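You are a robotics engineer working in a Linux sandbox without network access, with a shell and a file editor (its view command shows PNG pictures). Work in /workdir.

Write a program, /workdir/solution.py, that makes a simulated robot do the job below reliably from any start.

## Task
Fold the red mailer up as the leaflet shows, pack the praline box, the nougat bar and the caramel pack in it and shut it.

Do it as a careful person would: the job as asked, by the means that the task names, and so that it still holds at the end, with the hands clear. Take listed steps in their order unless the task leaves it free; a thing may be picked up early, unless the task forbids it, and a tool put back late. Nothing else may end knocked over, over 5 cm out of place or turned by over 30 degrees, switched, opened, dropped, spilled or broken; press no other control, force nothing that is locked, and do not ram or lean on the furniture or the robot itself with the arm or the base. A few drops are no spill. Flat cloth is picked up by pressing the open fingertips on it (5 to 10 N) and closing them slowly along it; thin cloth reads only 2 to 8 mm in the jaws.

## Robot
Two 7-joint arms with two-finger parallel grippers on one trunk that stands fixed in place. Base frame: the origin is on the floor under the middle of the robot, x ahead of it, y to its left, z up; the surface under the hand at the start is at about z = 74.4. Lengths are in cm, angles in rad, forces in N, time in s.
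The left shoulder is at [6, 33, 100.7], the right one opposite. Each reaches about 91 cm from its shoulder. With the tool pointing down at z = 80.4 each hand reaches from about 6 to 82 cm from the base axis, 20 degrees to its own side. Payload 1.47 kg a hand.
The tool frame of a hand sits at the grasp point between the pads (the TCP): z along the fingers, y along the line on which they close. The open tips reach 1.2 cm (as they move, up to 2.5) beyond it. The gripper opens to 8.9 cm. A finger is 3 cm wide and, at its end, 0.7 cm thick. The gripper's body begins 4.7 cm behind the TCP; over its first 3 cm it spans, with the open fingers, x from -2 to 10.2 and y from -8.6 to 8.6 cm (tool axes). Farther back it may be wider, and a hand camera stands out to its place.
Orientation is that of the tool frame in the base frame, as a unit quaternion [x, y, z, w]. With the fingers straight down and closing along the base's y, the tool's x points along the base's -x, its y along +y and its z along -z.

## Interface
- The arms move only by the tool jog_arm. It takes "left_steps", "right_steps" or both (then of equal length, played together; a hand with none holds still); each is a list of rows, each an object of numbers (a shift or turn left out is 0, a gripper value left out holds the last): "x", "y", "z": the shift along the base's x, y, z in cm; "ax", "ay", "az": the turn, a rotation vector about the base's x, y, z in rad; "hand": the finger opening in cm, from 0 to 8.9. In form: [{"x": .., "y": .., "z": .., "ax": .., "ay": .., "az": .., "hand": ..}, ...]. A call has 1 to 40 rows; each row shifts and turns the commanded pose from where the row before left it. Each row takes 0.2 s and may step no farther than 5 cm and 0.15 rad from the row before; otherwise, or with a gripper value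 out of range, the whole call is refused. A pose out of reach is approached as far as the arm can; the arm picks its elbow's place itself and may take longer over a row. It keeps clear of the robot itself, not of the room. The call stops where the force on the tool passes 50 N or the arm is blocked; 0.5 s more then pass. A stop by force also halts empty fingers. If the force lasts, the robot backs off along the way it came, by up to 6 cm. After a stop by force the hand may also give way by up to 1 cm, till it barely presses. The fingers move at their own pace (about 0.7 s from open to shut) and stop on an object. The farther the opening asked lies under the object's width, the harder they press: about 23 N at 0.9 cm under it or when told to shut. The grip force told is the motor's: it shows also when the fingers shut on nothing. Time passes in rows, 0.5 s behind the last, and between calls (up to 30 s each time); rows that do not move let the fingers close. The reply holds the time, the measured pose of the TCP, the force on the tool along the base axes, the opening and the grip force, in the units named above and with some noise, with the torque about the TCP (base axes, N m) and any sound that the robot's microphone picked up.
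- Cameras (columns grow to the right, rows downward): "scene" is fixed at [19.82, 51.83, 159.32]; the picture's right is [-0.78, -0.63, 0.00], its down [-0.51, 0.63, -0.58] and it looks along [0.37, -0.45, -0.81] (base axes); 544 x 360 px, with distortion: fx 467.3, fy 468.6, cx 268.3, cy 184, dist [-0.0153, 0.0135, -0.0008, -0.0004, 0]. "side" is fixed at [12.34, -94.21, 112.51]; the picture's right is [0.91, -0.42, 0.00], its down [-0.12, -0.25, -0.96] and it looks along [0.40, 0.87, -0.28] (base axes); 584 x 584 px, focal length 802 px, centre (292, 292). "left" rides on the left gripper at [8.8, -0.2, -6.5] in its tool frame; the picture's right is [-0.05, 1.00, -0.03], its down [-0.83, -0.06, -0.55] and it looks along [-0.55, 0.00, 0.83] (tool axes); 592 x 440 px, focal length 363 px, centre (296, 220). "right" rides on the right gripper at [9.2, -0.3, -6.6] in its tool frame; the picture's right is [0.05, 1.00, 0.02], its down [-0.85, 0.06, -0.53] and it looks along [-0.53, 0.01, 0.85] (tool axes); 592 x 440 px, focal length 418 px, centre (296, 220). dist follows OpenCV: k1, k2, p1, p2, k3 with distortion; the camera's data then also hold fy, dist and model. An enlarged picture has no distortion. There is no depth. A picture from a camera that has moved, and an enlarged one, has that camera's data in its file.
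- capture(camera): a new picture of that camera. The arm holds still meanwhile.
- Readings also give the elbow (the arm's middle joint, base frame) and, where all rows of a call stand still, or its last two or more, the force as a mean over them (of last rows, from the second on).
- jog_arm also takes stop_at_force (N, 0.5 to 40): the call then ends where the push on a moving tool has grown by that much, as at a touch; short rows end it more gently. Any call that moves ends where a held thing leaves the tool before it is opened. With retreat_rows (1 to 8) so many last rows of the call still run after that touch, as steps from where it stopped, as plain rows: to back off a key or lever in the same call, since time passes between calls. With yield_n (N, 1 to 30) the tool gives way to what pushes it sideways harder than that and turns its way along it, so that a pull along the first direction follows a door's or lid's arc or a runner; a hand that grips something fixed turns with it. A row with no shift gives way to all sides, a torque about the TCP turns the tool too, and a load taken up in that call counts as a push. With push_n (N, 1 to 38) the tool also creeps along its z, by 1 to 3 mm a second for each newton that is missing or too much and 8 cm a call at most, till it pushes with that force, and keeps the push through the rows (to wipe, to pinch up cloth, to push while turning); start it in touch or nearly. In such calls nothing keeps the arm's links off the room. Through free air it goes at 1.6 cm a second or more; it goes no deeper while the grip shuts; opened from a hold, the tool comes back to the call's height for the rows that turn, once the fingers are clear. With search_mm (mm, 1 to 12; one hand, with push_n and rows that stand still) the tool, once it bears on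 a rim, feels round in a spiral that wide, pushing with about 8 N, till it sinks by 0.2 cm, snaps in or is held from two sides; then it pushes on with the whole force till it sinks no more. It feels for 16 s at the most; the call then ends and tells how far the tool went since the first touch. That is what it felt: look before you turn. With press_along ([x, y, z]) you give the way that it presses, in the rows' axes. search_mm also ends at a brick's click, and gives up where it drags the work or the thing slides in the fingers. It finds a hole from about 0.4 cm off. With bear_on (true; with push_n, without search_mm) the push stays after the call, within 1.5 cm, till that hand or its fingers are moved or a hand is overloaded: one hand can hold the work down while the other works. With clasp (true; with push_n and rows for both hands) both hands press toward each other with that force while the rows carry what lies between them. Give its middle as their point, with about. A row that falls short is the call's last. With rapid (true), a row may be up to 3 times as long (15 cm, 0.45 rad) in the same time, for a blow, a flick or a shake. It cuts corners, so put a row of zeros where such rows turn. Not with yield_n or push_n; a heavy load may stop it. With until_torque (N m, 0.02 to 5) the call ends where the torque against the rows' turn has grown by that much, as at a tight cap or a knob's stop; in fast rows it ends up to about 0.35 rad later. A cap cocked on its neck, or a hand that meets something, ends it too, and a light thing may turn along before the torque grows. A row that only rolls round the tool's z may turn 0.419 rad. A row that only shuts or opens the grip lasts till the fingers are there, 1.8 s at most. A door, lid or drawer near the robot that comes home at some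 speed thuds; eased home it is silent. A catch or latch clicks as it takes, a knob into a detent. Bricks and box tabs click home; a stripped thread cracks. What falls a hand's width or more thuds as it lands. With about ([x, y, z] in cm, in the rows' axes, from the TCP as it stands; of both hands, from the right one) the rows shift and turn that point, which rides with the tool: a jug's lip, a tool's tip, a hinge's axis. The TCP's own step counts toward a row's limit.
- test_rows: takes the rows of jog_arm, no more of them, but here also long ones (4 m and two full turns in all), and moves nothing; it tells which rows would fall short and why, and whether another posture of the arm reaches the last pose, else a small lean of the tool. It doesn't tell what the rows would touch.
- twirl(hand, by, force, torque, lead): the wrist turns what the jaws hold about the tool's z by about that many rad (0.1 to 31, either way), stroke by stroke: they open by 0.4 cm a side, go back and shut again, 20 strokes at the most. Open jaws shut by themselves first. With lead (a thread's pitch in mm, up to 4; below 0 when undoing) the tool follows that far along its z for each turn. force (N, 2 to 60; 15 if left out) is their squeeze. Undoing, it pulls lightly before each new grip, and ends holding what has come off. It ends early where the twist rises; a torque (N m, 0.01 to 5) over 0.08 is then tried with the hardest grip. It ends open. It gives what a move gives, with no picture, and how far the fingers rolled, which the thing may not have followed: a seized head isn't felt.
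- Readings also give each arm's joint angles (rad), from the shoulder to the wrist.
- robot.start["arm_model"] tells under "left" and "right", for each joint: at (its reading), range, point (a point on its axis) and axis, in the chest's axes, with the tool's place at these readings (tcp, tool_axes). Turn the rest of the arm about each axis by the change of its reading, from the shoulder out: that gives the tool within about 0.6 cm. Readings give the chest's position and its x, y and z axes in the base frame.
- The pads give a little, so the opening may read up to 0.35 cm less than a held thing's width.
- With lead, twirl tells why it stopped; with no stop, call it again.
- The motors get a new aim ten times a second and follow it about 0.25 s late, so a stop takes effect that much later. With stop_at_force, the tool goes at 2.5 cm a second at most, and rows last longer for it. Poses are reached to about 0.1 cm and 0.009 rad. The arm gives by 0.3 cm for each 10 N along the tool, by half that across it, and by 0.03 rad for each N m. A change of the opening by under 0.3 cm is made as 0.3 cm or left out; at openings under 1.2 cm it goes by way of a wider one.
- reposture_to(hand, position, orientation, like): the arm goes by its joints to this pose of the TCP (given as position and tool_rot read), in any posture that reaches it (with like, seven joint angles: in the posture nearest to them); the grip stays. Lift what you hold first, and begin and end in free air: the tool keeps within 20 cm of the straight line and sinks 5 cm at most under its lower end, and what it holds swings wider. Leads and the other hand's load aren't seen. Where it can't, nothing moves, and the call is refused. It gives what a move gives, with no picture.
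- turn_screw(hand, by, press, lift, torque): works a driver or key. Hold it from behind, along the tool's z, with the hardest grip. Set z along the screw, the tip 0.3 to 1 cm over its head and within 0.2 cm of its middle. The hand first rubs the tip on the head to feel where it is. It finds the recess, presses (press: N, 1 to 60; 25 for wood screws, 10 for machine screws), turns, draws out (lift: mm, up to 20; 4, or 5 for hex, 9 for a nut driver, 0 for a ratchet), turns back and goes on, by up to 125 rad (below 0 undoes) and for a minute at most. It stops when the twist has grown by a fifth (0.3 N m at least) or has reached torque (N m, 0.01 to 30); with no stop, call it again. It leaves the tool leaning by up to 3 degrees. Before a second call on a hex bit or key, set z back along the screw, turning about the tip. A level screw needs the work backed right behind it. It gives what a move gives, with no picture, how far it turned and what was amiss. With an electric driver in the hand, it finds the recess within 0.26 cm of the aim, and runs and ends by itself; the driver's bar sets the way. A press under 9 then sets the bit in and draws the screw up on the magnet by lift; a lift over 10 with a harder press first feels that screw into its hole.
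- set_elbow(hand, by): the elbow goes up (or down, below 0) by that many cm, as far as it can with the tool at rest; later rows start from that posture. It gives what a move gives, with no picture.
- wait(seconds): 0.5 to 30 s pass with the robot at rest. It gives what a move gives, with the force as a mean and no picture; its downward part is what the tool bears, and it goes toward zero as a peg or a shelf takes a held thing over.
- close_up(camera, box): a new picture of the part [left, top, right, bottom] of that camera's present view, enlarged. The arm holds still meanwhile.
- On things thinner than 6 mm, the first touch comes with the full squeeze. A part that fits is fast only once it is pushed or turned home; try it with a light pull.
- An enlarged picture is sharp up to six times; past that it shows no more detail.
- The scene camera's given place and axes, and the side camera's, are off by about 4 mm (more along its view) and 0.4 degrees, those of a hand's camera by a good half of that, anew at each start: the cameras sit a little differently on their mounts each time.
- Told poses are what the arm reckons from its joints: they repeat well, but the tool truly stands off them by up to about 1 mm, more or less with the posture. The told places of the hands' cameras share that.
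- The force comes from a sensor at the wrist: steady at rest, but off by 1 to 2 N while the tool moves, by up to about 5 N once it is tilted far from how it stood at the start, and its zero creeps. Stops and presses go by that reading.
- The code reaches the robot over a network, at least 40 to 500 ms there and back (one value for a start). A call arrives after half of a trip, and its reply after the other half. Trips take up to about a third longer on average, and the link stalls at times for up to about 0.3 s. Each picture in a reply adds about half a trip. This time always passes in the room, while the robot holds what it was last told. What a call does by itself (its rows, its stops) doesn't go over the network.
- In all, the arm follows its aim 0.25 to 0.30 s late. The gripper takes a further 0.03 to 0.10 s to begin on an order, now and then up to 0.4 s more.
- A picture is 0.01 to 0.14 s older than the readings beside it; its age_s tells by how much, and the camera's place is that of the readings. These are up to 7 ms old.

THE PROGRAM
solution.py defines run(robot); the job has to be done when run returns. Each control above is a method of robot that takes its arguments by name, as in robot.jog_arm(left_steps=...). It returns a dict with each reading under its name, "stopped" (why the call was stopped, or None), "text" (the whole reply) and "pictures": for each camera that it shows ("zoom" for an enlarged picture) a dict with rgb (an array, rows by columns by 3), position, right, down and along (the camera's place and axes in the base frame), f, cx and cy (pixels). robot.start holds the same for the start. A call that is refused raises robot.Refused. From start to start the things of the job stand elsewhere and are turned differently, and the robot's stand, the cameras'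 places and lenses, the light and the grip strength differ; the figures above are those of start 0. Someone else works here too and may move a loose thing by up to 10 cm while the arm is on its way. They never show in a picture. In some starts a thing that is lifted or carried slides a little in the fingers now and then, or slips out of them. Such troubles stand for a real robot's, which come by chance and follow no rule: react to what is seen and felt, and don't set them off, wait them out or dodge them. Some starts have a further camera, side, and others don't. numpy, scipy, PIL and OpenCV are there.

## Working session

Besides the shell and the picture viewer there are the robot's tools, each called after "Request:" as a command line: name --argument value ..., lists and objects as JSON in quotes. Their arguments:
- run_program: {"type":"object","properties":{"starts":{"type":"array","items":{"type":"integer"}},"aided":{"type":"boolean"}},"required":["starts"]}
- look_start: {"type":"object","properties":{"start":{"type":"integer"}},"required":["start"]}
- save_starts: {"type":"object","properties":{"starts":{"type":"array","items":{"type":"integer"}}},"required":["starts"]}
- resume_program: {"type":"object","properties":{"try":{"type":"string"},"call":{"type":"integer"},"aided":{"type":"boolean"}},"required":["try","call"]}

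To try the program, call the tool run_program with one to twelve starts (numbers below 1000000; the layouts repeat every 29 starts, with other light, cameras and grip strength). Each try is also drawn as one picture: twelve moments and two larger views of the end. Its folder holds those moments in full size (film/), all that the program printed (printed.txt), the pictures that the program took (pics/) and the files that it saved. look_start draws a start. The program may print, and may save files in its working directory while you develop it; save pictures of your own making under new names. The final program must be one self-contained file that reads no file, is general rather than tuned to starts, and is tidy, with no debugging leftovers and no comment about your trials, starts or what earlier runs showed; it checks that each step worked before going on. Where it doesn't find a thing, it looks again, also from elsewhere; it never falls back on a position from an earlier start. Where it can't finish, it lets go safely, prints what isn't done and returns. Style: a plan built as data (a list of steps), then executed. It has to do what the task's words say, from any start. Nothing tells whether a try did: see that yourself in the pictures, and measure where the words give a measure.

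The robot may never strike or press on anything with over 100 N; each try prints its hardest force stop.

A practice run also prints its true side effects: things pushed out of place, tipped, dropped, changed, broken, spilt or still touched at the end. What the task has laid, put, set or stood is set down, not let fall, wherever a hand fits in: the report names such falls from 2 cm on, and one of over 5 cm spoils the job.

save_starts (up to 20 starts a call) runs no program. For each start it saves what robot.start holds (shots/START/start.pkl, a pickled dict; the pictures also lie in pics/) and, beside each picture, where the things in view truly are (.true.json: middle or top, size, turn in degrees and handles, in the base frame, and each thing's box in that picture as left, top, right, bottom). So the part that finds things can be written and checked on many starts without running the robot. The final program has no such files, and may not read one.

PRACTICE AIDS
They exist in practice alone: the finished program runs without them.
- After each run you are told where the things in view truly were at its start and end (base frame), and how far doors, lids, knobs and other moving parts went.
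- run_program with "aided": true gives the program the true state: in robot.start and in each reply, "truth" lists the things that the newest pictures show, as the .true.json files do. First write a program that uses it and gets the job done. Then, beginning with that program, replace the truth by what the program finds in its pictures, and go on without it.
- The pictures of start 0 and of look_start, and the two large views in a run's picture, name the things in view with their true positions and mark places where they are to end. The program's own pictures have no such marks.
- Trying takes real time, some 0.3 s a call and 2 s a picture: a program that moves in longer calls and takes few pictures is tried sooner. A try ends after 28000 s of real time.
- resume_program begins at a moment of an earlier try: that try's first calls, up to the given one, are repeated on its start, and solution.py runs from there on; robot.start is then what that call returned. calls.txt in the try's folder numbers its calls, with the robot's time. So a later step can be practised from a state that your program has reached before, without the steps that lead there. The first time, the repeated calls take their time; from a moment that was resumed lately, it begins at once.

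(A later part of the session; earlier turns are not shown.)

```bash
cd /workdir && sed -n 1,400p dev/fold.py
```

```text
# ---------------------------------------------------------------- standing by and holding

def standby(h, u=-2):
    """Beside the mailer, with its near side in the camera's view."""
    return vec(u, 22 * h, CRUISE), facing(h * V), WIDE


def hover(job, h, point, height):
    """Brings that hand's camera to where it looks straight down on the point."""
    def pose(roll):
        axes = leaning(heading(bearing(point - job.shoulder(h)) + roll), -32)
        return vec(*point[:2], height) - axes @ (9, 0, -6.5), axes, WIDE

    job.travel(h, pose(job.easiest((0, -45 * h, -90 * h, -120 * h, 90 * h), lambda roll: [(h, [pose(roll)])])))


def let_go(job, h, opening):
    job.grip(h, opening)
    job.move(h, [backed(job.shifted(h))], slack=3)


def release(job, h):
    if job.place(h)[2] < 20:
        let_go(job, h, job.width(h) + 1.5)


def park(job, h):
    if job.holds.pop(h, None) is hold_wall:
        let_go(job, h, 3)
    if np.linalg.norm(job.place(h) - job.aloft(h, standby(h))[0]) > 2:
        job.travel(h, standby(h))


def press_on(job, h, point, lean, opening, force):
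    job.travel(h, tips_at(point + 1.3 * W, facing(h * V, v=lean * h), opening))
    require(job.touch(h, -2.1 * W, step=0.15), "there is no card under the holding hand")
    job.bear_down(h, force)


def hold_base(job, h):
    press_on(job, h, vec(0, 3 * h, CARD), 20, 5, 26)


def hold_floor(job, h):
    press_on(job, h, vec(0, 0.5 * h, CARD), 20, 0, 26)


def hold_rim(job, h):
    press_on(job, h, vec(-1.6, 9.5 * h, RIM), 9, 5, 26)


def hold_beside_lid(job, h):
    """Leans well out of the lid's way; so slanted, a harder press would squeeze the box out from under the fingers."""
    press_on(job, h, vec(0, 10.3 * h, RIM), 22, 8, 9)


def side_grip(h):
    return tips_at((-2.2, 8.94 * h, 5.2), facing(-U, u=-10), 4.4)


def hold_wall(job, h, *then):
    """Pinches a finished side wall, which also keeps the box from turning."""
    job.travel(h, side_grip(h), *then)
    require(0.6 < job.grip(h, 0) < 1.5, "the side wall is not between the fingers")


def look_round(job, h):
    for u in (8, -10, -2):
        job.travel(h, lifted(standby(h, u), 42))
        if job.look(h):
            return
    raise Trouble("the mailer is not to be seen as it should be by now")


def locate(job, h):
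    """Has that hand find the mailer from beside it, or else from higher up; gives how far it has moved."""
    first = job.frame
    for _ in range(4):
        park(job, h)
        last = job.frame
        if not job.look(h):
            look_round(job, h)
        elif job.frame.distance(last) < 3:
            return job.frame.distance(first)
    raise Trouble("the mailer's place stays uncertain")


def hold(job, h, how):
    """Pins the mailer with one hand, and has the other look where it now lies."""
    for _ in range(3):
        if job.holds.get(h) is not how:
            if job.holds.get(h) is hold_wall:
                park(job, h)
            locate(job, -h)
            job.holds[h] = how
            how(job, h)
        if locate(job, -h) < 2:
            return
        park(job, h)
    raise Trouble("the mailer does not stay in its place")


def feel_card(job, h, axes):
    """Touches the flat card with the outer finger; gives the height of its upper face."""
    idle = job.force(h)
    require(job.touch(h, -2 * W, step=0.07), "there is no card under the finger")
    return (job.place(h) + pad_offset(axes, WIDE, h * V))[2] + (job.force(h) - idle)[2] / 23


# ---------------------------------------------------------------- finding and placing the blank

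def spot_blank(job):
    job.frame = WORKPLACE
    hover(job, RIGHT, vec(0, -38, 0), 55)
    for u, v in ((0, 6), (12, 12), (-8, 0), (10, -6)):
        hover(job, LEFT, vec(u, v, 0), 55)
        view = job.view(LEFT)
        frame, met = fit([view], BLANK, search(view, BLANK, WORKPLACE.moved(u, v, 0), 25, range(-90, 91, 4)), (), 1)
        if met > 0.6:
            return frame
    raise Trouble("the flat mailer is not to be seen")


def find_blank(job):
    """Finds the flat mailer, and learns from four views of it and a touch how the cameras sit on their mounts."""
    job.frame, views = spot_blank(job), []
    for h in NAME:
        hover(job, h, vec(6, 4 * h, 0), 42)
        views.append(job.view(h))
        job.tables[h] = views[-1].surroundings(job.frame.to_base(BLANK))
        park(job, h)
        views.append(job.view(h))
    axes = facing(U, v=6)
    job.frame, met = fit(views, BLANK, job.frame, job.mounts.values(), 1)
    require(met > 0.6, "the views of the flat mailer do not agree")
    job.travel(LEFT, pad_at((0, 8, CARD + 1.2), axes, WIDE, V))
    level = feel_card(job, LEFT, axes) - CARD - 0.09
    job.frame, _ = fit(views, BLANK, job.frame.moved(0, 0, 0, level), job.mounts.values())
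    st(job, 'found %.2f dz %.2f' % (met, level))


def second_side_strokes(job, frame):
    """The right side's strokes, allowing for the way the box creeps while the left side is rolled."""
    return [(RIGHT, job.frame.poses_from(frame.moved(0.7, 0, 4), stroke))
            for stroke in (roll_and_rock(RIGHT), side_stroke(RIGHT))]


def folding_strokes(job, frame):
    """The strokes of folding that ask most of the arms, were the blank to lie there."""
    strokes = [(h, ear_stroke(h, end)) for h in NAME for end in (BACK, FRONT)] + [(LEFT, side_stroke(LEFT))]
    return second_side_strokes(job, frame) + [(h, job.frame.poses_from(frame, stroke)) for h, stroke in strokes]


def other_places(frame):
    """Places for the blank within the depth of table that it takes up now, the nearest first."""
    def extent(place):
        points = place.to_base(BLANK[:, 0])
        return points[:, 0].min(), points[:, 0].max(), points[:, 1].max()

    near, far, left = extent(frame)
    places = []
    for share, x, y in itertools.product((1, 0.75, 0.5, 0.25, 0), (0, 0.5, 1), (0, 2, 4, 7)):
        low, high, side = extent(Frame((0, 0, 0), share * frame.yaw))
        origin = (1 - x) * (near - low) + x * (far + 1 - high), left - side - y, frame.origin[2]
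        places.append(Frame(origin, share * frame.yaw))
    return sorted(places, key=frame.distance)


def drag(job, goal):
    """Slides the blank to the goal with a hand on each side flap; the hands go farther, as they creep on it."""
    shift, angle = 1.15 * job.frame.from_base(goal.origin), 1.3 * (goal.yaw - job.frame.yaw)
    shares = np.linspace(0, 1, int(np.linalg.norm(shift) + abs(angle) / 4) + 3)

    def slid(pose):
        return [Frame(t * shift, t * angle).poses_to_base([pose])[0] for t in shares]

    for h in NAME:
        job.travel(h, *slid(tips_at((0, 13 * h, 1.4), facing(h * V, v=10 * h), 5)))
        require(job.touch(h, -2 * W), "there is no card under the hand")
    job.move_both({h: [job.shifted(h, -0.6 * W)] * 2 + slid(job.shifted(h, -0.6 * W)) for h in NAME})
    st(job, 'dragged to %s %.0f' % (shift, angle), LEFT, RIGHT)
    job.move_both({h: [job.shifted(h, 3 * W)] for h in NAME}, 1)
    job.frame = goal
    for h in NAME:
        park(job, h)


def place_blank(job):
    """Moves the blank only if the arms cannot do every fold where it lies."""
    goal = None
    for _ in range(3):
        hold(job, LEFT, hold_base)
        if job.leeway(folding_strokes(job, job.frame)) > 0.14:
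            return
        goal = goal or job.easiest(other_places(job.frame), partial(folding_strokes, job), 0.24)
        drag(job, goal)


# ---------------------------------------------------------------- getting a flat flap between the fingers

def lift_edge(job, h, hinge, length, push, lean):
    """Slides one pad along the table against a flap's cut edge, raises the flap by friction and goes round its edge."""
    axes, out = facing(U, v=lean * h), h * V

    def at(radius, angle=0.0, up=0.0):
        return pad_at(on_arc(hinge, out, radius, angle) + up * W, axes, WIDE, out)

    job.descend(h, at(length - 1.4, up=0.9))
    idle = job.force(h)
    level = feel_card(job, h, axes)
    hinge = hinge + (level - CARD - 0.1) * W
    job.move(h, [at(length - 1.4, up=0.6), at(length + 0.6, up=0.6), at(length + 0.6), at(length + 0.6)], 1)
    st(job, 'level %.2f' % level, h, idle=idle)
    hinge = hinge + ((job.force(h) - idle)[2] - 2.5) / 23 * W
    bite = 0.2
    for _ in range(4):
        job.move(h, [at(length - bite)], 0.3)
        felt = (job.force(h) - idle) @ out
        st(job, 'bite %.2f' % bite, h, idle=idle)
        if felt > push - 0.7:
            break
        bite += (push + 0.3 - felt) / 14
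    job.move(h, [at(length - bite + 0.3 * bite * sin(t), t) for t in (0.5, 1, 2, 4, 7, 10, *range(15, 71, 5))], 0.7)
    st(job, 'top', h, idle=idle)
    job.move(h, [at(length + 1.0, t) for t in np.linspace(70, 15, 5)], 1.5)


def flap_grip(h, hinge, radius, lean):
    """The pinch on a flap that stands at 65 degrees."""
    return tips_at(on_arc(hinge + CARD / 2 * W, h * V, radius, 65), facing(U, lean, 25 * h), 0)


def flap_stroke(h, hinge, length, lift):
    """The key poses of raising a flap and then lifting by it."""
    return [pad_at(hinge + (length + out) * h * V + up * W, facing(U, v=lean * h), WIDE, h * V)
            for out, up, lean in ((-1.4, 7, 6), (0.6, 0, 6), (2, 0.5, 25))] + lift + [backed(lift[-1])]


def take_flap(job, h, hinge, length, push, lift):
    """Raises a flat flap on that hand's side and pinches it, ready for the lift."""
    axes, out, grasp = facing(U, v=25 * h), h * V, lift[0]
    across = grasp[1][:, 1] * np.sign(grasp[1][:, 1] @ out)
    stroke = flap_stroke(h, hinge, length, lift)
    job.travel(h, *stroke)
    for extra, lean in ((1, 3.5), (2.5, 6), (2.5, 2.5), (4, 4.5)):
        lift_edge(job, h, hinge, length, push + extra, lean)
        job.move(h, [pad_at(on_arc(hinge + CARD / 2 * W, out, length, t) + 1.3 * axes[:, 2], axes, 4, out)
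                     for t in np.linspace(16.5, 63.5, 8)], 1)
        job.move(h, [(grasp[0] - (g - CARD) / 2 * across, grasp[1], g) for g in (4, 3.3, 2.6, 1.9, 1.3)], 0.6)
        job.move(h, [grasp] * 4)
        st(job, 'taken', h)
        if has_card(job, h):
            return
        job.move(h, [job.shifted(h, 5 * W), stroke[0]], 1.5)
    raise Trouble("the flap does not come off the table")


def has_card(job, h):
    return 0.12 < job.width(h) < 0.8


# ---------------------------------------------------------------- front and back wall

def ear_hinge(h, end):
    return vec(9.5 * end, 9.0 * h, 0)


def with_wall(pose, end, angle):
    return swung(pose, vec(5.9 * end, 0, CARD / 2), -end * V, angle)


def wall_grip(h, end, angle, opening=0):
    """A pinch on the front wall's top or on the back wall's flat ear, with that wall at the angle."""
    v, slant = (4, 10) if end == FRONT else (12.4, 39)
    upright = facing(h * V, v=slant * h)
    point, axes, _ = with_wall(tips_at((5.9 * end, v * h, 4), upright, 0), end, angle - 90)
    if end == FRONT and angle < 90:
        return point + (axes - upright)[:, 2], upright, opening
    return point, axes, opening


def wall_ways(end):
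    """The ways to raise a wall: which hand lifts it, leaning how far, and up to which angle."""
    ways = itertools.product((end, -end), (70, 60, 80), (25, 35, 15))
    return [(h, lean, top) for h, top, lean in ways if top - lean <= 45]


def wall_lift(end, h, lean, top):
    grasp = flap_grip(h, ear_hinge(h, end), 1.8, lean * end)
    return [with_wall(grasp, end, t) for t in range(0, top + 1, 5)]


def wall_strokes(end, h, lean, top):
    first, bent, last = (wall_grip(-h, end, angle, 3.6) for angle in (top, 133, 84))
    return [(h, flap_stroke(h, ear_hinge(h, end), 5.45, wall_lift(end, h, lean, top)[::2])),
            (-h, [backed(first, 6), first, bent, last, backed(last)])]


def raise_wall(job, end):
    """One hand lifts the wall by an ear; the other takes it over and bends it well past upright, so that it stays."""
    h, lean, top = way = job.easiest(wall_ways(end), lambda way: wall_strokes(end, *way))
    lift, takeover = wall_lift(end, h, lean, top), dict(wall_strokes(end, *way))[-h]
    hold(job, -h, hold_base)
    take_flap(job, h, ear_hinge(h, end), 5.45, 5, lift)
    job.raised.add(("wall", end))
    job.move(h, lift, 1)
    st(job, 'up', h)
    require(has_card(job, h), "the ear slid out of the fingers")
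    del job.holds[-h]
    job.travel(-h, *takeover)
    job.move(-h, [takeover[1]], 1)
    job.grip(-h, 0)
    st(job, 'both', -h, h)
    require(job.width(-h) > 0.12, "the wall is not between the fingers")
    let_go(job, h, 5)
    st(job, 'one', -h, h)
    park(job, h)
    job.move(-h, [wall_grip(-h, end, t) for t in np.linspace(top, 133, 14)])
    st(job, 'over', -h)
    require(has_card(job, -h), "the wall slid out of the fingers")
    job.wait(12)
    job.move(-h, [wall_grip(-h, end, t) for t in np.linspace(133, 84, 10)])
    let_go(job, -h, 3)


# ---------------------------------------------------------------- ears and wings

def behind_flap(h, end, hinge, radius, angle, axes):
    """The shut fingers against the back of a flap that turns about an upright crease."""
    along = cos(angle) * h * V - sin(angle) * end * U
    push = -sin(angle) * h * V - cos(angle) * end * U
    bulk = 1.6 * abs(axes[:, 0] @ push) + 0.7 * abs(axes[:, 1] @ push) + CARD / 2
    return tips_at(hinge + radius * along - bulk * push, axes, 0)


def ear_pose(h, end, angle, wide=0):
    leans = ((10, -15, -25), (30, 27, 20)) if end == BACK else ((6, 10, 15), (3, 10, 20))
    u, v = (np.interp(angle, (0, 60, 155), lean) for lean in leans)
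    hinge = vec(6.1 * end, 9.0 * h, np.interp(angle, (0, 45), (2.8, 2.4)) + wide / 4)
    return behind_flap(h, end, hinge, np.interp(angle, (0, 45), (5, 4.2)) + wide, angle, facing(h * V, u, v * h))


def wing_pose(h, angle, wide=0):
    axes = facing(h * V, np.interp(angle, (0, 60, 155), (5, -5, -28)), 18 * h)
    return behind_flap(h, BACK, vec(5.9, 8.2 * h, 12.3), 4.6 + wide, angle, axes)


def sweep_stroke(pose_at, first, last):
    """From beside a flap round behind it, along with it, and back till it no longer follows."""
    arc = [pose_at(t) for t in np.linspace(first, last, 22)]
    return [pose_at(first + 5, 4)] + arc + [(pose_at(t)[0], arc[-1][1], 0) for t in np.linspace(last, 70, 8)]


def ear_stroke(h, end):
    return sweep_stroke(partial(ear_pose, h, end), -20 if end == BACK else -32, 168)


def wing_stroke(h):
    return sweep_stroke(partial(wing_pose, h), -18, 182)


def sweep(job, h, stroke):
    """Sweeps a flap round and holds it there so that the crease sets."""
    job.travel(h, *stroke)
    job.move(h, stroke[1:2])
    require(not job.move(h, stroke[1:-8], 1, stop_at_force=15), "the flap is caught")
    job.wait(11)
    st(job, 'swept', h)
    job.move(h, stroke[-8:], 1.5)


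def fold_ear(job, h, end):
    hold(job, -h, hold_base)
    sweep(job, h, ear_stroke(h, end))
    job.travel(h, standby(h) if end == BACK else standby(h, 5))
    require(not job.sees_card(h, grid((6.5, 7.1), (9.9, 10.9), 0, 0.1) * (end, h, 1)), "the ear still sticks out")


def fold_wing(job, h):
    hold(job, -h, hold_wall)
    sweep(job, h, wing_stroke(h))
    park(job, h)
    require(not job.sees_card(h, grid((6, 7), (11, 12.5), 14, 0.1) * (1, h, 1)), "the wing still sticks out")


# ---------------------------------------------------------------- side walls

def side_lift(h):
    fold = vec(0, 16.92 * h, CARD / 2)
    grasp = flap_grip(h, fold * V, 3.4, 0)

    def at(angle):
        point, axes, _ = swung(grasp, fold, h * U, 0.35 * angle)
        return point - fold + on_arc(vec(0, 9.3 * h, CARD / 2), h * V, 7.55 - min(angle, 70) / 65, angle), axes, 0

    return [at(t) for t in np.linspace(0, 88, 19)], [at(t) for t in np.linspace(88, 55, 6)]


def side_stroke(h):
```

```bash
cd /workdir && sed -n 400,720p dev/fold.py; cat dev/plan.py; cat dev/stub.py
```

```text
def side_stroke(h):
    return flap_stroke(h, 16.92 * h * V, 6.73, sum(side_lift(h), [])[::3])


def rolling_leeway(job, shift):
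    frame = job.frame.moved(shift, 0, 0)
    strokes = [(LEFT, job.frame.poses_from(frame, roll_and_rock(LEFT))), *second_side_strokes(job, frame)]
    return min(job.posture(h, stroke, firm=True)[0] for h, stroke in strokes)


def raise_side(job, h, how):
    """Creases a side's folds, with the inner wall as the handle; a cramped arm then slides the box farther off."""
    lift, relax = side_lift(h)
    hold(job, -h, how)
    take_flap(job, h, 16.92 * h * V, 6.73, 7, lift + relax)
    job.move(h, lift, 1)
    st(job, '88', h)
    require(has_card(job, h), "the side wall slid out of the fingers")
    job.wait(10)
    job.move(h, relax, 1)
    st(job, '55', h)
    del job.holds[-h]
    job.rise(-h)
    if h == LEFT:
        shift = max(range(9), key=lambda shift: rolling_leeway(job, shift) - 0.01 * shift)
        st(job, 'way %.2f shift %d' % (rolling_leeway(job, shift), shift))
        job.move(h, [job.shifted(h, shift * U)], 0.7)
        job.frame = job.frame.moved(shift, 0, 0)
    let_go(job, h, 5)
    st(job, 'left', h)


def hold_ears(job, h):
    """Stands the fingertips on the top edges of a side's two ears and draws both long walls upright by them.

    The first draw leaves the fingers near the ears' tips, so they take hold again farther back.
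    """
    above = tips_at((0.3, 9.55 * h, 9), turn(W, 7 * h) @ facing(h * V, v=2 * h), 8.9)
    job.travel(h, above)
    for force, openings in ((6, (7.5, 6, 4.5)), (9, (7.8, 6.7))):
        job.move(h, [lifted(job.shifted(h), above[0][2] + 1), above], 1)
        require(job.touch(h, -3 * W, 4), "the ears are not under the fingers")
        job.push(h, job.shifted(h), force, 3, stay=True)
        for opening in openings:
            job.push(h, job.shifted(h, vec(-0.06, -0.06 * h, 0), opening), force, 3, stay=True)
            st(job, 'drawn %.2f' % (job.place(h)[2] - tip_reach(job.width(h))), h)
    require(job.place(h)[2] - tip_reach(job.width(h)) > 5.9, "the fingers slid off the ears")


def roll_stroke(h):
    """From beside the inner wall over the top with it, till it hangs down inside."""
    axes, out = facing(-U, u=-14), h * V
    fold = vec(1.6, 9.1 * h, 7.65)

    def at(t):
        point = fold + 4.8 * (cos(t) * W - sin(t) * out) + CARD / 2 * (cos(t) * out + sin(t) * W)
        point += np.interp(t, (70, 110, 180), (0.65, 0, -0.5)) * out
        return pad_at(point, axes, 6 if t < 90 else np.interp(t, (90, 115), (10.6, 9.5)) - point @ out, -out)

    return [pad_at((1.6, 19.5 * h, 10.5), axes, 6, -out)] + [at(t) for t in np.linspace(30, 180, 26)]


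def second_roll_stroke(h):
    """For a side that has sprung open again: the outer finger sets it upright before the roll is finished."""
    roll = roll_stroke(h)
    return [pad_at(on_arc(vec(1.6, 9.6 * h, 0), h * V, 6.4, t), roll[0][1], 8.9, h * V)
            for t in np.linspace(28, 88, 9)] + roll[13:]


def rocked(h, pose, angle):
    return swung(pose, vec(0, 8.94 * h, 4), h * U, angle)


def roll_and_rock(h):
    roll = roll_stroke(h)
    return roll[:1] + roll[1::5] + [rocked(h, roll[-1], 5), roll[-1]]


def rock(job, h, angle):
    _, across, up = job.shifted(h)[1][:, 2]
    turning = np.linspace(0, angle - bearing((-up, h * across)), 5)
    job.move(h, [rocked(h, job.shifted(h), t) for t in turning], resume=False)


def press_home(job, h):
    """Pinches the doubled wall, and presses and rocks it ever harder till its tabs click into their slots."""
    heard, upright = job.clicks, job.shifted(h)[1]
    job.grip(h, 1.0)
    job.push(h, job.shifted(h), 14, 10)
    for angle, force in ((0, 12), (5, 28), (6, 35), (8, 39), (0, 39), (7, 42), (0, 25), (5, 36)):
        if job.clicks == heard:
            rock(job, h, angle)
            job.lean_in(h, force)
            st(job, 'press %d %.2f' % (angle, job.place(h)[2]), h)
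    job.lean_in(h, 35)
    st(job, 'final', h)
    rock(job, h, 0)
    st(job, 'home %.2f %s' % (job.place(h)[2], np.round(job.joints(h), 1)), h)
    job.move(h, [(job.place(h) + up * W, upright, opening) for up, opening in ((0.1, 1), (1, 3))], 0.5)
    job.move(h, [job.shifted(h, 8 * W)])


def is_rolled(job, h):
    for hand in (h, -h):
        park(job, hand)
    job.raised.add(("side", h))
    if not job.look(h, 0.8):
        job.raised.remove(("side", h))
    return ("side", h) in job.raised


def roll_side(job, h, how):
    """Rolls the inner wall over the ears with one finger, the other backing the outer wall, and presses it home."""
    heard, again = job.clicks, ("inner wall", h) in job.raised
    if not (again and is_rolled(job, h)):
        locate(job, -h)
        job.holds[-h] = how
        how(job, -h)
        stroke = second_roll_stroke(h) if again else roll_stroke(h)
        job.travel(h, stroke[0], *roll_and_rock(h)[1:], firm=True)
        job.raised.add(("inner wall", h))
        job.move(h, stroke, 1)
        st(job, 'rolled', h)
        press_home(job, h)
        require(is_rolled(job, h), "the side wall springs open again")
    if job.clicks == heard:
        hold_rim(job, h)
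        job.lean_in(h, 38)
        st(job, 'seated', h)


# ---------------------------------------------------------------- packing

def closing_strokes(job, frame):
    """The strokes of packing and shutting that ask most of the arms, were the box to stand there."""
    strokes = [(RIGHT, sum(lid_strokes(RIGHT), [])), (RIGHT, [(3 * W, leaning(-U, 12), 0)]),
               (LEFT, [on_lid(LEFT, 35), on_lid(LEFT, 90)])]
    for h in NAME:
        strokes += [(h, wing_stroke(h)), (h, [side_grip(h)])]
    return [(h, job.frame.poses_from(frame, stroke)) for h, stroke in strokes]


def place_box(job, h):
    """Slides the box by a side wall, within the patch that the blank lay on, if the arms need that for the rest."""
    locate(job, -h)
    places = itertools.starmap(job.frame.moved, itertools.product((0, -3, -6, 3), (0, -4, -8), (0, -10, -20, 10)))
    goal = job.easiest(sorted(places, key=job.frame.distance), partial(closing_strokes, job), 0.2)
    if job.frame.distance(goal) > 0:
        grasp = job.frame.poses_from(goal, [side_grip(h)])[0]
        hold_wall(job, h, grasp)
        job.move(h, [(*grasp[:2], 0)], 0.7)
        job.frame = goal
        st(job, 'moved', h)
        let_go(job, h, 3)
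        require(locate(job, -h) < 2, "the box did not come along")


def look_for(job, h, sweet, spot, height, slack):
    """Looks down on the spot, from higher up where the hand would else be too near the standing lid."""
    hover(job, h, spot, height if abs(spot[1]) > 19 else max(height, 40))
    view = job.view(h)
    return spot_sweet(view, job.frame, sweet, slack, 0.6) or spot_sweet(view, job.frame, sweet, slack, 1.1)


def find_sweet(job, h, sweet):
    """Looks the table over, then measures the sweet from close above; other spots get round any glare."""
    for spot in ((0, -32), (12, -20), (-12, -40), (12, -44), (-10, -18), (6, -4)):
        if rough := look_for(job, h, sweet, job.frame.from_base(WORKPLACE.to_base((*spot, 0))), 55, 1):
            inward = heading(bearing(job.shoulder(h) - rough[0]))
            for aside in (0 * U, 9 * inward, 9 * np.cross(W, inward), -9 * np.cross(W, inward)):
                if top := look_for(job, h, sweet, rough[0] + aside, 30, 0.35):
                    st(job, 'item %s %.0f %.2f %.2f' % (job.frame.to_base(top[0])[:2], bearing(top[1]) + job.frame.yaw, *top[2:]))
                    return top
    raise Trouble("it is not to be seen")


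def carry_stroke(middle, axis, width, along, goal, way):
    """From the grasp low over the table, turning clear of the box, then over the rim and down to the goal."""
    turning, lean, longer, sign = way
    axes = leaning(sign * axis, lean)
    grasp = tips_at(middle + (0.5 + 1.25 * abs(sin(lean))) * W, axes, width)[0]
    angle = (bearing(along) - bearing(sign * axis) + 180) % 360 - 180
    angle -= longer * 360 * np.sign(angle)
    clear = vec(grasp[0] if turning is None else turning, np.clip(grasp[1], -40, -29), 6.5)
    place = goal + turn(W, angle) @ (grasp - middle)
    return ([(point, axes, None) for point in (grasp, vec(*grasp[:2], 6.5))]
            + [(clear, turn(W, t) @ axes, None) for t in np.linspace(0, angle, 4)]
            + [(point, leaning(along, lean), None) for point in
               (vec(place[0], -23, 6.5), vec(place[0], -19, 11.5), vec(*place[:2], 11.5), place)])


def set_down(job, h, pose, width):
    job.descend(h, (pose[0] + 0.9 * W, *pose[1:]))
    job.carrying = False
    require(job.touch(h, -(pose[0][2] - 0.5) * W, 2), "it does not come to rest")
    st(job, 'laid %.2f' % (job.place(h)[2] - pose[0][2]), h)
    job.grip(h, width + 0.7)
    job.move(h, [job.shifted(h, 9 * W)], 1.5)


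def packed_at(job, h, sweet, goal):
    """Where the sweet lies in the box, taking it to lie crosswise, or None if it does not show there."""
    locate(job, h)
    view, layer = job.view(h), grid((-5, 4), (-6, 8.5), goal[2] + SWEET_HEIGHT, 0.2)
    top = layer[job.covered(view, wrapping_at_box(view, sweet), layer)]
    st(job, 'packed %d' % len(top))
    if len(top) < 450:
        return None
    return np.median(top[:, 0]), h * (np.percentile(h * top[:, 1], 2) + sweet.length / 2)


def pack(job, sweet, along, goal, leans):
    """Lays a sweet on the pile in the box, lengthwise along the given way; if it sits badly, it is put back."""
    h = RIGHT
    park(job, -h)
    if packed_at(job, h, sweet, goal):
        return
    middle, axis, length, width = find_sweet(job, h, sweet)
    axis = axis * np.sign(axis @ middle)
    stroke = partial(carry_stroke, middle, axis, width, along, goal)
    signs = [sign for sign in (1, -1) if sign > 0 or np.any(np.abs(middle - 11 * axis)[:2] > (11, 18))]
    way = job.easiest(itertools.product((None, 8, 18), leans, (0, 1), signs), lambda way: [(h, stroke(way))])
    pick, *carry, put = stroke(way)
    job.travel(h, (*pick[:2], width + 1.8), *carry, put, force=6)
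    held = job.grip(h, width - 0.7)
    st(job, 'picked', h)
    require(abs(held - width) < 0.5, "it is not between the fingers")
    job.carrying = True
    job.move(h, carry)
    under = job.frame.to_base(goal + carry[-1][0] - put[0])
    slid = slippage(job.view(h), sweet, length, under, job.frame.axes @ along)
    st(job, 'slid %.2f' % slid, h)
    known = job.frame
    if job.look(-h) and job.frame.distance(known) < 0.6:
        job.frame = known
    shift = -slid * along * (abs(slid) > 0.3)
    job.move(h, [(carry[-1][0] + shift, *put[1:])])
    if abs(slid) > 1.6 or job.move(h, [(put[0] + shift + 1.2 * W, *put[1:])], 0.5, stop_at_force=5):
        job.move(h, carry[::-1])
        set_down(job, h, pick, width)
        raise Trouble("it does not go into the box")
    set_down(job, h, (put[0] + shift, *put[1:]), width)
    require(packed_at(job, h, sweet, goal), "it is not in the box")


def tidy_pile(job, h, sweet, goal):
    """Draws the top sweet back with a fingertip if it has got into the way of a wing."""
    for _ in range(3):
        u, v = packed_at(job, h, sweet, goal) or goal[:2]
        st(job, 'pile %.1f %.1f' % (u, v))
        if abs(v) < 2:
            return
        park(job, -h)
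        job.travel(h, tips_at((u, np.clip(v, -2, 2), RIM), facing(-U, u=-10), 0))
        require(job.touch(h, -4 * W, 1.5), "the top sweet is not under the finger")
        job.move(h, [job.shifted(h, vec(0, back, -0.15)) for back in (0, 0, -v)], 0.4, stop_at_force=12)
        st(job, 'on top %s' % job.place(h), h)
    raise Trouble("the top sweet stays in the way of a wing")


# ---------------------------------------------------------------- the lid

def hook(h, u, w, lean=-8, v=2.8):
    """The shut fingers with the corner of their tips that faces the lid at this place."""
    axes = facing(U, lean, np.interp(w, (9, 20), (10, 35)) * h)
    return tips_at(vec(u, v * h, w) - 1.4 * axes[:, 0], axes, 0)


def lid_strokes(h):
    """Laying the lid down, close to the holding hand; then bending the tuck and lifting it over the front rim."""
    arc = [on_arc(LID_CREASE + vec(2.8, 0, 0.6), U, *at)[::2] for at in np.linspace((15.5, 85), (16.3, 140), 7)]
    lay = [(*at, -8, -4) for at in ((11, 26), (11, 22.7), *arc, (-6.5, 15.7))] + [(-8.2, 9.3, -8, 0)]
    bend = ((-9.5, 5.6, -8, 0), (-9.5, 1.3, -4, 0), (-8, 1.4, 0, 0), (-6.9, 2.4, 0, 0), (-6.8, 5, 4, 1.4),
            (-6.6, 8, 7), (-4.7, 8, 6))
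    return [hook(h, *at) for at in lay], [hook(h, *at) for at in bend]


def on_lid(h, angle):
    return tips_at(on_arc(LID_CREASE, U, 7, 90 + angle) + vec(0.7, 4.5 * h, 0.65), facing(h * V, v=25 * h), 0)


def shut_lid(job, h):
    """One hand guides the tuck in behind the front wall, like a shoehorn, while the other presses the lid down."""
    def press(first, last):
        arc = [on_lid(-h, t) for t in np.linspace(first, last, 6)]
        require(not job.move(-h, arc, 0.5, stop_at_force=15), "the lid sticks")
        st(job, 'pressed to %d' % last, -h, h)

    hold(job, -h, hold_beside_lid)
    lay, bend = lid_strokes(h)
    job.travel(h, *lay, *bend)
    require(not job.move(h, lay, 1.5, stop_at_force=7), "a wing catches on the rim")
    st(job, 'down', h, -h)
    job.push(-h, swung(job.shifted(-h), vec(0, -9.45 * h, RIM), -h * U, 14), 9, stay=True)
    job.bear_down(-h, 30)
    st(job, 'firm', h, -h)
    require(job.force(-h)[2] > 20, "the box slid out from under the holding hand")
    idle = job.force(h)
    require(not job.move(h, bend, 0.3, stop_at_force=25), "the tuck does not bend")
    st(job, 'bent %s' % job.place(-h), h, idle=idle)
    require((idle - job.force(h))[0] < 5.5, "the tuck has not come over the rim")
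    require(job.touch(h, -1.5 * W), "the front wall is not under the finger")
    job.bear_down(h, 15)
    st(job, 'horn %s' % job.place(h), h)
    del job.holds[-h]
    job.travel(-h, on_lid(-h, 35), on_lid(-h, 90))
    press(35, 50)
    job.push(h, swung(job.shifted(h), vec(-5.9, 0, RIM), V, -10), 15, stay=True)
    st(job, 'tilted', h, -h)
    press(50, 69)
    job.move(h, [job.shifted(h, vec(0, 0, 1.2)), job.shifted(h, vec(-3, 0, 3))], 0.5)
    park(job, h)
    press(69, 86)
    job.touch(-h, -1.3 * W, 7)
    st(job, 'home %.2f' % (job.place(-h)[2] - on_lid(-h, 90)[0][2]), -h)
    job.wait(10)
    park(job, -h)
    for hand in NAME:
        require(job.look(hand, 0.8), "the tuck is not inside")
    require(not job.sees_card(h, grid((-5, -1), (10.2, 10.8), RIM, 0.2) * (1, -h, 1)), "the lid gapes")

# ---------------------------------------------------------------- the plan

PRALINES, NOUGAT, CARAMELS = Sweet("blue", 10, 5.4), Sweet("yellow", 11, 3.45), Sweet("green", 8.6, 4.65)
PLAN = [
    ("find the flat mailer", find_blank, ()),
    ("bring it within reach", place_blank, ()),
    ("raise the front wall", raise_wall, (FRONT,)),
    ("raise the back wall", raise_wall, (BACK,)),
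    ("fold the right back ear in", fold_ear, (RIGHT, BACK)),
    ("fold the right front ear in", fold_ear, (RIGHT, FRONT)),
    ("fold the left back ear in", fold_ear, (LEFT, BACK)),
    ("fold the left front ear in", fold_ear, (LEFT, FRONT)),
    ("raise the left side wall", raise_side, (LEFT, hold_base)),
    ("roll the left inner wall in", roll_side, (LEFT, hold_ears)),
    ("raise the right side wall", raise_side, (RIGHT, hold_floor)),
    ("roll the right inner wall in", roll_side, (RIGHT, hold_rim)),
    ("bring the box within reach", place_box, (LEFT,)),
    ("pack the praline box", pack, (PRALINES, -U, vec(0.25, 0, 0.3), (12,))),
    ("pack the nougat bar", pack, (NOUGAT, -V, vec(-1.1, 0, 1.9), (0, 10, -10, 20, -20))),
    ("pack the caramel pack", pack, (CARAMELS, -V, vec(-1.1, 0, 3.5), (0, 10, -10, 20, -20))),
    ("fold the left wing in", fold_wing, (LEFT,)),
    ("fold the right wing in", fold_wing, (RIGHT,)),
    ("clear the way for the wings", tidy_pile, (RIGHT, CARAMELS, vec(-1.1, 0, 3.5))),
    ("shut the lid", shut_lid, (RIGHT,)),
]


def stand_back(job):
    """Lets go of whatever is held and takes both hands out of the way."""
    job.carrying, job.holds = False, {}
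    for h in sorted(NAME, key=lambda h: -job.place(h)[2]):
        for action in (release, park):
            try:
                action(job, h)
            except (Trouble, job.robot.Refused) as trouble:
                print(f"The {NAME[h]} hand could not stand back: {trouble}")


def attempt(job, what, step, arguments):
    for _ in range(TRIES):
        try:
            st(job, '==' + what)
            step(job, *arguments)
            return True
        except (Trouble, job.robot.Refused) as trouble:
            st(job, 'TROUBLE %s' % trouble, LEFT, RIGHT)
            print(f"Could not {what}: {trouble}")
            stand_back(job)
    return False


def run(robot):
    job = Job(robot)
    for done, step in enumerate(PLAN):
        if not attempt(job, *step):
            print("Not done:", "; ".join(what for what, _, _ in PLAN[done:]))
            return
    print("The mailer is folded, packed and shut.")
import pickle,builtins,traceback
np.set_printoptions(precision=2,suppress=True,linewidth=200)
_f=open('log.txt','w')
def log(*k): builtins.print(*k,file=_f,flush=True)
MODEL={'left': {'at': [0.65956, -0.14137, 0.05306, 1.85598, 0.00716, 1.42576, -2.43107], 'range': [[-3.05433, 3.05433], [-2.02458, 2.05949], [-3.05433, 3.05433], [-0.05236, 3.15905], [-3.05433, 3.05433], [-1.65806, 3.10669], [-3.05433, 3.05433]], 'point': [[6.0, 33.0, 0.0], [6.0, 33.0, 0.0], [2.74, 35.53, 29.01], [6.67, 32.13, 29.75], [33.15, 9.24, 32.5], [33.15, 9.24, 32.5], [38.92, 4.27, 22.81]], 'axis': [[0.0, 0.0, -1.0], [0.6128, 0.7903, 0.0], [0.1114, -0.0864, -0.99], [0.6534, 0.7569, 0.0075], [-0.7498, 0.6459, 0.1434], [0.6527, 0.7576, 0.0004], [-0.0012, 0.0005, 1.0]], 'slides': [False, False, False, False, False, False, False], 'tcp': [38.94, 4.27, 7.83], 'tool_axes': [[-1.0, 0.0006, -0.0012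], [0.0006, 1.0, -0.0005], [0.0012, -0.0005, -1.0]]}, 'right': {'at': [-1.13307, -0.60772, 0.67911, 2.18864, 0.36861, 1.45805, 2.54836], 'range': [[-3.05433, 3.05433], [-2.02458, 2.05949], [-3.05433, 3.05433], [-0.05236, 3.15905], [-3.05433, 3.05433], [-1.65806, 3.10669], [-3.05433, 3.05433]], 'point': [[6.0, -33.0, 0.0], [6.0, -33.0, 0.0], [-1.09, -17.85, 24.06], [3.32, -19.49, 26.39], [33.8, -36.6, 29.68], [33.8, -36.6, 29.68], [40.1, -40.84, 19.97]], 'axis': [[0.0, 0.0, 1.0], [0.9057, 0.4239, 0.0], [-0.242, 0.5171, 0.821], [0.4861, 0.7969, -0.3586], [0.8247, -0.5541, -0.1135], [0.5577, 0.8301, -0.0007], [-0.0012, 0.0, -1.0]], 'slides': [False, False, False, False, False, False, False], 'tcp': [40.08, -40.84, 4.99], 'tool_axes': [[-1.0, -0.0017, 0.0012], [-0.0017, 1.0, 0.0], [-0.0012, 0.0, -1.0]]}}
def _T(a):
    a.seen.update({t['name']:t for t in a.reply.get('truth',[])})
    return {t['name']:t for t in a.reply.get('truth',[])}
def ang(a):
    T={''.join(w[0] for w in n.split()[2:]).upper():t['now'] for n,t in _T(a).items() if 'now' in t and 'mailer' in n}
    return ' '.join('%s=%.0f'%(n,T[n]) for n in sorted(T) if abs(T[n])>2.6 and (abs(T[n]-90)>4.6 or n in('L','TF','LLW','RLW')))
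def where(a):
    m=_T(a).get('red mailer')
    if not m: return ''
    return '%s %.0f/%.0f'%(a.frame.from_base(m['centre']).round(1),(m['yaw']+90-a.frame.yaw+90)%180-90,m['tilt'])
def st(a,name,*hs,idle=0):
    if name[:2]=='==': a.step=name[2:]; return log('==',a.step,a.robot.n,round(a.reply['t']))
    if name.startswith('tight') and name.endswith('0.30 '): return
    if name.startswith('TROUBLE'):
        log('  joints',a.joints(1),a.joints(-1),a.place(1),a.place(-1))
        for c in('side','scene'):
            try: a.robot.capture(camera=c)
            except Exception: pass
    if name.startswith(('item','laid','slid')) and a.step[9:] in _T(a):
        t=a.seen[a.step[9:]]; name+=' true %s %s %s'%(t['centre'] if name[0]=='i' else a.frame.from_base(t['centre']).round(1),t['yaw'],t['size'][:2])
    log(' ',name,' '.join('%s F%s w%.2f'%(NAME[h][0],(a.force(h)-idle).round(1),a.width(h)) for h in hs),where(a),ang(a))
class Spy:
    def __init__(s,r): s.r=r; s.start={'arm_model':MODEL,**r.start}; s.Refused=r.Refused; s.n=0
    def __getattr__(s,k):
        def f(**w):
            rep=getattr(s.r,k)(**w); s.n+=1
            extra=[l[:260] for l in rep['text'].split('\n') if not l.startswith(('t:','left_','right_','chest','left joints','right joints','stops so far')) and 'as much as was asked' not in l]
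            if extra and k!='capture': log('   !',s.n,k,[x.replace('; the commanded pose is now the measured one','').replace('the held thing left the tool','LEFT').replace('stopped in ','') for x in extra],[n[0] for n in w if 'steps' in n],rep.get('left_wrist_force'),rep.get('right_wrist_force'),[(t['centre'][:2],t['yaw']) for t in rep.get('truth',[]) if t['name']=='red mailer'])
            return rep
        return f
Job0=Job
Frame.__repr__=lambda s:'<%.0f,%.0f,%.0f>'%(*s.origin[:2],s.yaw)
class Job(Job0):
    def __init__(s,robot):
        global JOB; JOB=s
        super().__init__(Spy(robot)); s.seen={}; s.pics=[]; s.step=''; _T(s)
    def joints(s,h): return s.reply[NAME[h]+'_joint angles']
    def view(s,h):
        r=s.robot.capture(camera=NAME[h]); p=dict(r['pictures'][NAME[h]]); s.reply={**s.reply,'truth':r.get('truth',[])}; _T(s)
        s.pics.append(dict(pic=p,h=h,step=s.step,raised=set(s.raised),truth=dict(s.seen),frame=(s.frame.origin,s.frame.yaw),tool=s.measured(h),width=s.width(h),carry=s.carrying,mounts=s.mounts,tables=s.tables,n=s.robot.n))
        return View(p,s.mounts[h],s.tables.get(h))
def snap(job,*cams):
    for c in cams or ('scene',):
        p=job.robot.capture(camera=c); job.reply={**job.reply,'truth':p.get('truth',[])}; p=p['pictures'][c]
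        if c in('left','right'): continue
        d=job.frame.to_base((0,0,6))-p['position']; z=d@p['along']; x=p['cx']+p['f']*(d@p['right'])/z; y=p['cy']+p['f']*(d@p['down'])/z; r=p['f']*17/z
        job.robot.close_up(camera=c,box=[int(max(0,x-r)),int(max(0,y-r*.75)),int(min(p['rgb'].shape[1],x+r)),int(min(p['rgb'].shape[0],y+r*.75))])
run0=run
def guarded(f):
    try: f()
    except Exception: builtins.print('CRASH'); log(traceback.format_exc()[-1200:])
    log('STATE',dict(mounts={h:m.round(4).tolist() for h,m in JOB.mounts.items()},tables={h:np.round(t,2).tolist() for h,t in JOB.tables.items()},z=round(JOB.frame.origin[2],2)))
    pickle.dump(JOB.pics,open('pics.pkl','wb'))
def run(robot): guarded(lambda:run0(robot))
def resumed(robot,raised=(),holds={}):
    job=Job(robot); job.mounts={h:np.array(m) for h,m in STATE['mounts'].items()}; job.tables=STATE['tables']
    if 'red mailer' not in job.seen: snap(job,'left','right'); _T(job)
    m=job.seen['red mailer']; job.frame=Frame((*m['centre'][:2],STATE['z']),m['yaw']%180-90); job.raised=set(raised); job.holds=dict(holds)
    return job
def execute(job,steps):
    for s in steps:
        if not attempt(job,*s): return log('GAVE UP')
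WALLS=[('wall',1),('wall',-1)]
def exact(keys):
    global ang
    def ang(a):
        T={''.join(w[0] for w in n.split()[2:]).upper():t['now'] for n,t in _T(a).items() if 'now' in t and 'mailer' in n}
        return ' '.join('%s=%.1f'%(n,T[n]) for n in keys.split() if n in T)
```

View /workdir/runs/101_start18/film.png

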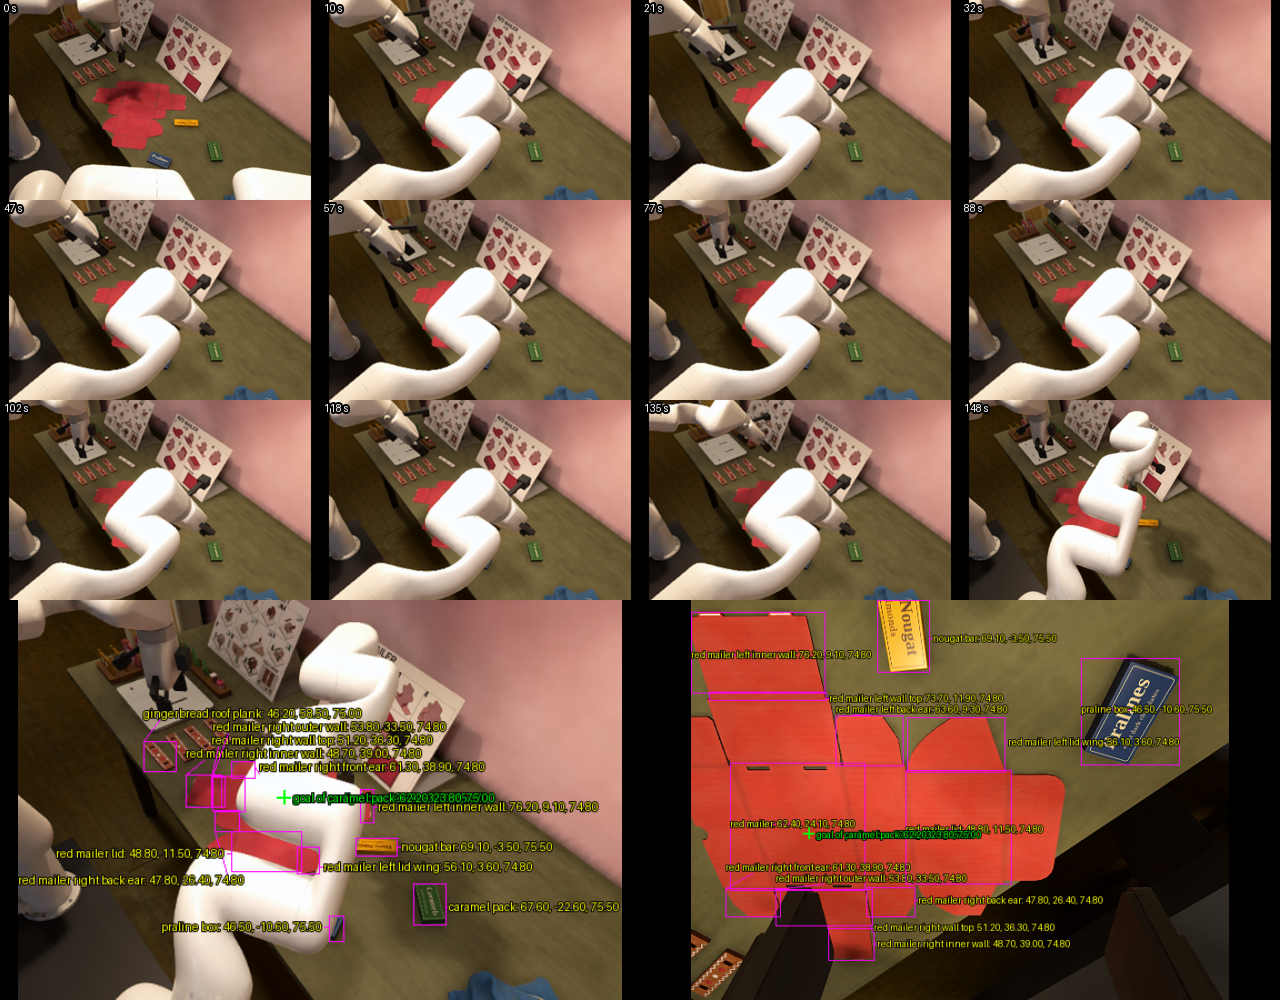

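View /workdir/runs/101_start17/film.png

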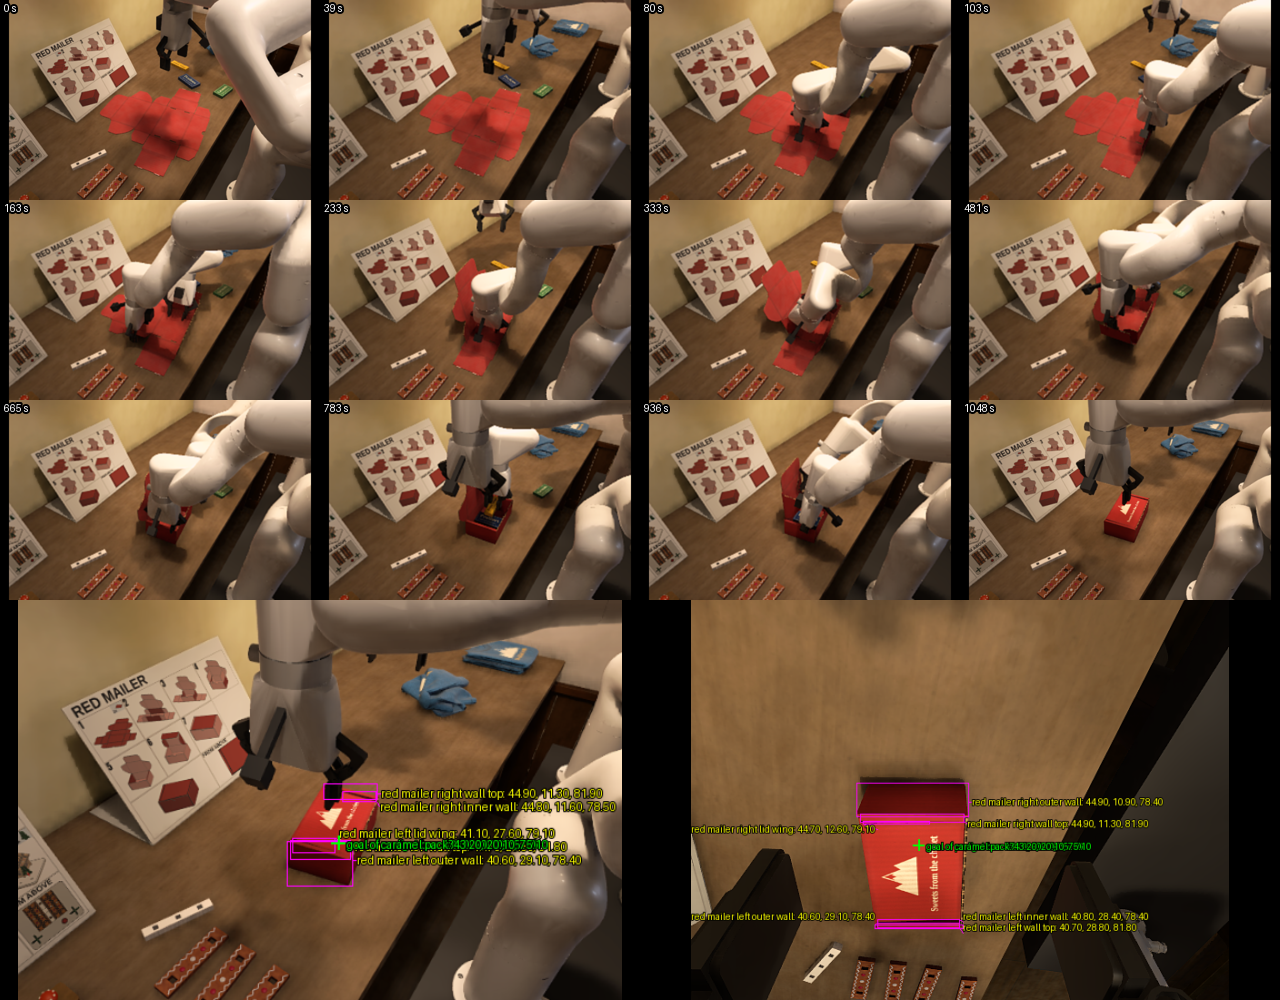

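```bash
cd /workdir && ls shots | tr '\n' ' '; ls runs/101_start18 runs/101_start18/pics | head -60; cat dev/mk dev/rs dev/e15.py; cat dev/final.py; cat dev/ed.py
```

```text
0 1 10 11 12 13 14 2 29 3 30 31 32 33 34 35 36 37 38 39 4 40 41 42 43 5 58 59 6 60 61 62 7 8 9 runs/101_start18:
calls.txt
film
film.png
pics
printed.txt
solution.py

runs/101_start18/pics:
000_left.json
000_left.png
000_right.json
000_right.png
000_scene.json
000_scene.png
000_side.json
000_side.png
008_left.json
008_left.png
012_left.json
012_left.png
016_left.json
016_left.png
020_left.json
020_left.png
024_left.json
024_left.png
027_right.json
027_right.png
031_right.json
031_right.png
037_left.json
037_left.png
041_left.json
041_left.png
045_left.json
045_left.png
049_left.json
049_left.png
052_left.json
052_left.png
056_right.json
056_right.png
059_right.json
059_right.png
066_left.json
066_left.png
070_left.json
070_left.png
073_left.json
073_left.png
077_left.json
077_left.png
081_left.json
081_left.png
084_right.json
084_right.png
088_right.json
088_right.png
094_left.json
#!/bin/bash
cd /workdir/dev; cat core.py see.py fold.py plan.py stub.py $1 > ../solution.py
#!/bin/bash
# dev/rs 071_start41 e9.py
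cd /workdir; dev/mk $2; grep -h "^STATE" runs/$1/log.txt | sed 's/^STATE /STATE=/' >> solution.py
def run(robot):
    def f():
        job=resumed(robot,WALLS,{RIGHT:hold_base}); execute(job,PLAN[8:9])
    guarded(f)
import re
t=''.join(open('/workdir/dev/%s.py'%n).read() for n in('core','see','fold','plan'))
t=''.join(l for l in t.splitlines(True) if not re.match(r'\s*st\(',l))
t=re.sub(r'\n+# -----','\n\n\n# -----',t)
assert not re.search(r'\bst\(',t)
open('/workdir/dev/final_solution.py','w').write(t)
print(len(t.splitlines()),'lines; long:',[i+1 for i,l in enumerate(t.splitlines()) if len(l)>120])
class Ed:
    def __init__(s,n): s.n='/workdir/dev/%s.py'%n; s.t=open(s.n).read()
    def rep(s,a,b):
        assert s.t.count(a)==1,(s.t.count(a),a)
        s.t=s.t.replace(a,b)
    def between(s,a,b,new):
        i=s.t.index(a); j=s.t.index(b,i) if b else len(s.t); s.t=s.t[:i]+new+s.t[j:]
    def save(s): open(s.n,'w').write(s.t)
```

Request:
save_starts --starts '[15,16,17,18,19,20,21,22,23,24,25,26,47,76,105,134]'

```text
shots/15: start.pkl, pics/000_scene.true.json, pics/000_right.true.json, pics/000_left.true.json, pics/000_side.true.json
shots/16: start.pkl, pics/000_scene.true.json, pics/000_right.true.json, pics/000_left.true.json, pics/000_side.true.json
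shots/17: start.pkl, pics/000_scene.true.json, pics/000_right.true.json, pics/000_left.true.json, pics/000_side.true.json
shots/18: start.pkl, pics/000_scene.true.json, pics/000_right.true.json, pics/000_left.true.json, pics/000_side.true.json
shots/19: start.pkl, pics/000_scene.true.json, pics/000_right.true.json, pics/000_left.true.json, pics/000_side.true.json
shots/20: start.pkl, pics/000_scene.true.json, pics/000_right.true.json, pics/000_left.true.json, pics/000_side.true.json
shots/21: start.pkl, pics/000_scene.true.json, pics/000_right.true.json, pics/000_left.true.json, pics/000_side.true.json
shots/22: start.pkl, pics/000_scene.true.json, pics/000_right.true.json, pics/000_left.true.json, pics/000_side.true.json
shots/23: start.pkl, pics/000_scene.true.json, pics/000_right.true.json, pics/000_left.true.json, pics/000_side.true.json
shots/24: start.pkl, pics/000_scene.true.json, pics/000_right.true.json, pics/000_left.true.json, pics/000_side.true.json
shots/25: start.pkl, pics/000_scene.true.json, pics/000_right.true.json, pics/000_left.true.json, pics/000_side.true.json
shots/26: start.pkl, pics/000_scene.true.json, pics/000_right.true.json, pics/000_left.true.json, pics/000_side.true.json
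shots/47: start.pkl, pics/000_scene.true.json, pics/000_right.true.json, pics/000_left.true.json, pics/000_side.true.json
shots/76: start.pkl, pics/000_scene.true.json, pics/000_right.true.json, pics/000_left.true.json, pics/000_side.true.json
shots/105: start.pkl, pics/000_scene.true.json, pics/000_right.true.json, pics/000_left.true.json, pics/000_side.true.json
shots/134: start.pkl, pics/000_scene.true.json, pics/000_right.true.json, pics/000_left.true.json, pics/000_side.true.json
```

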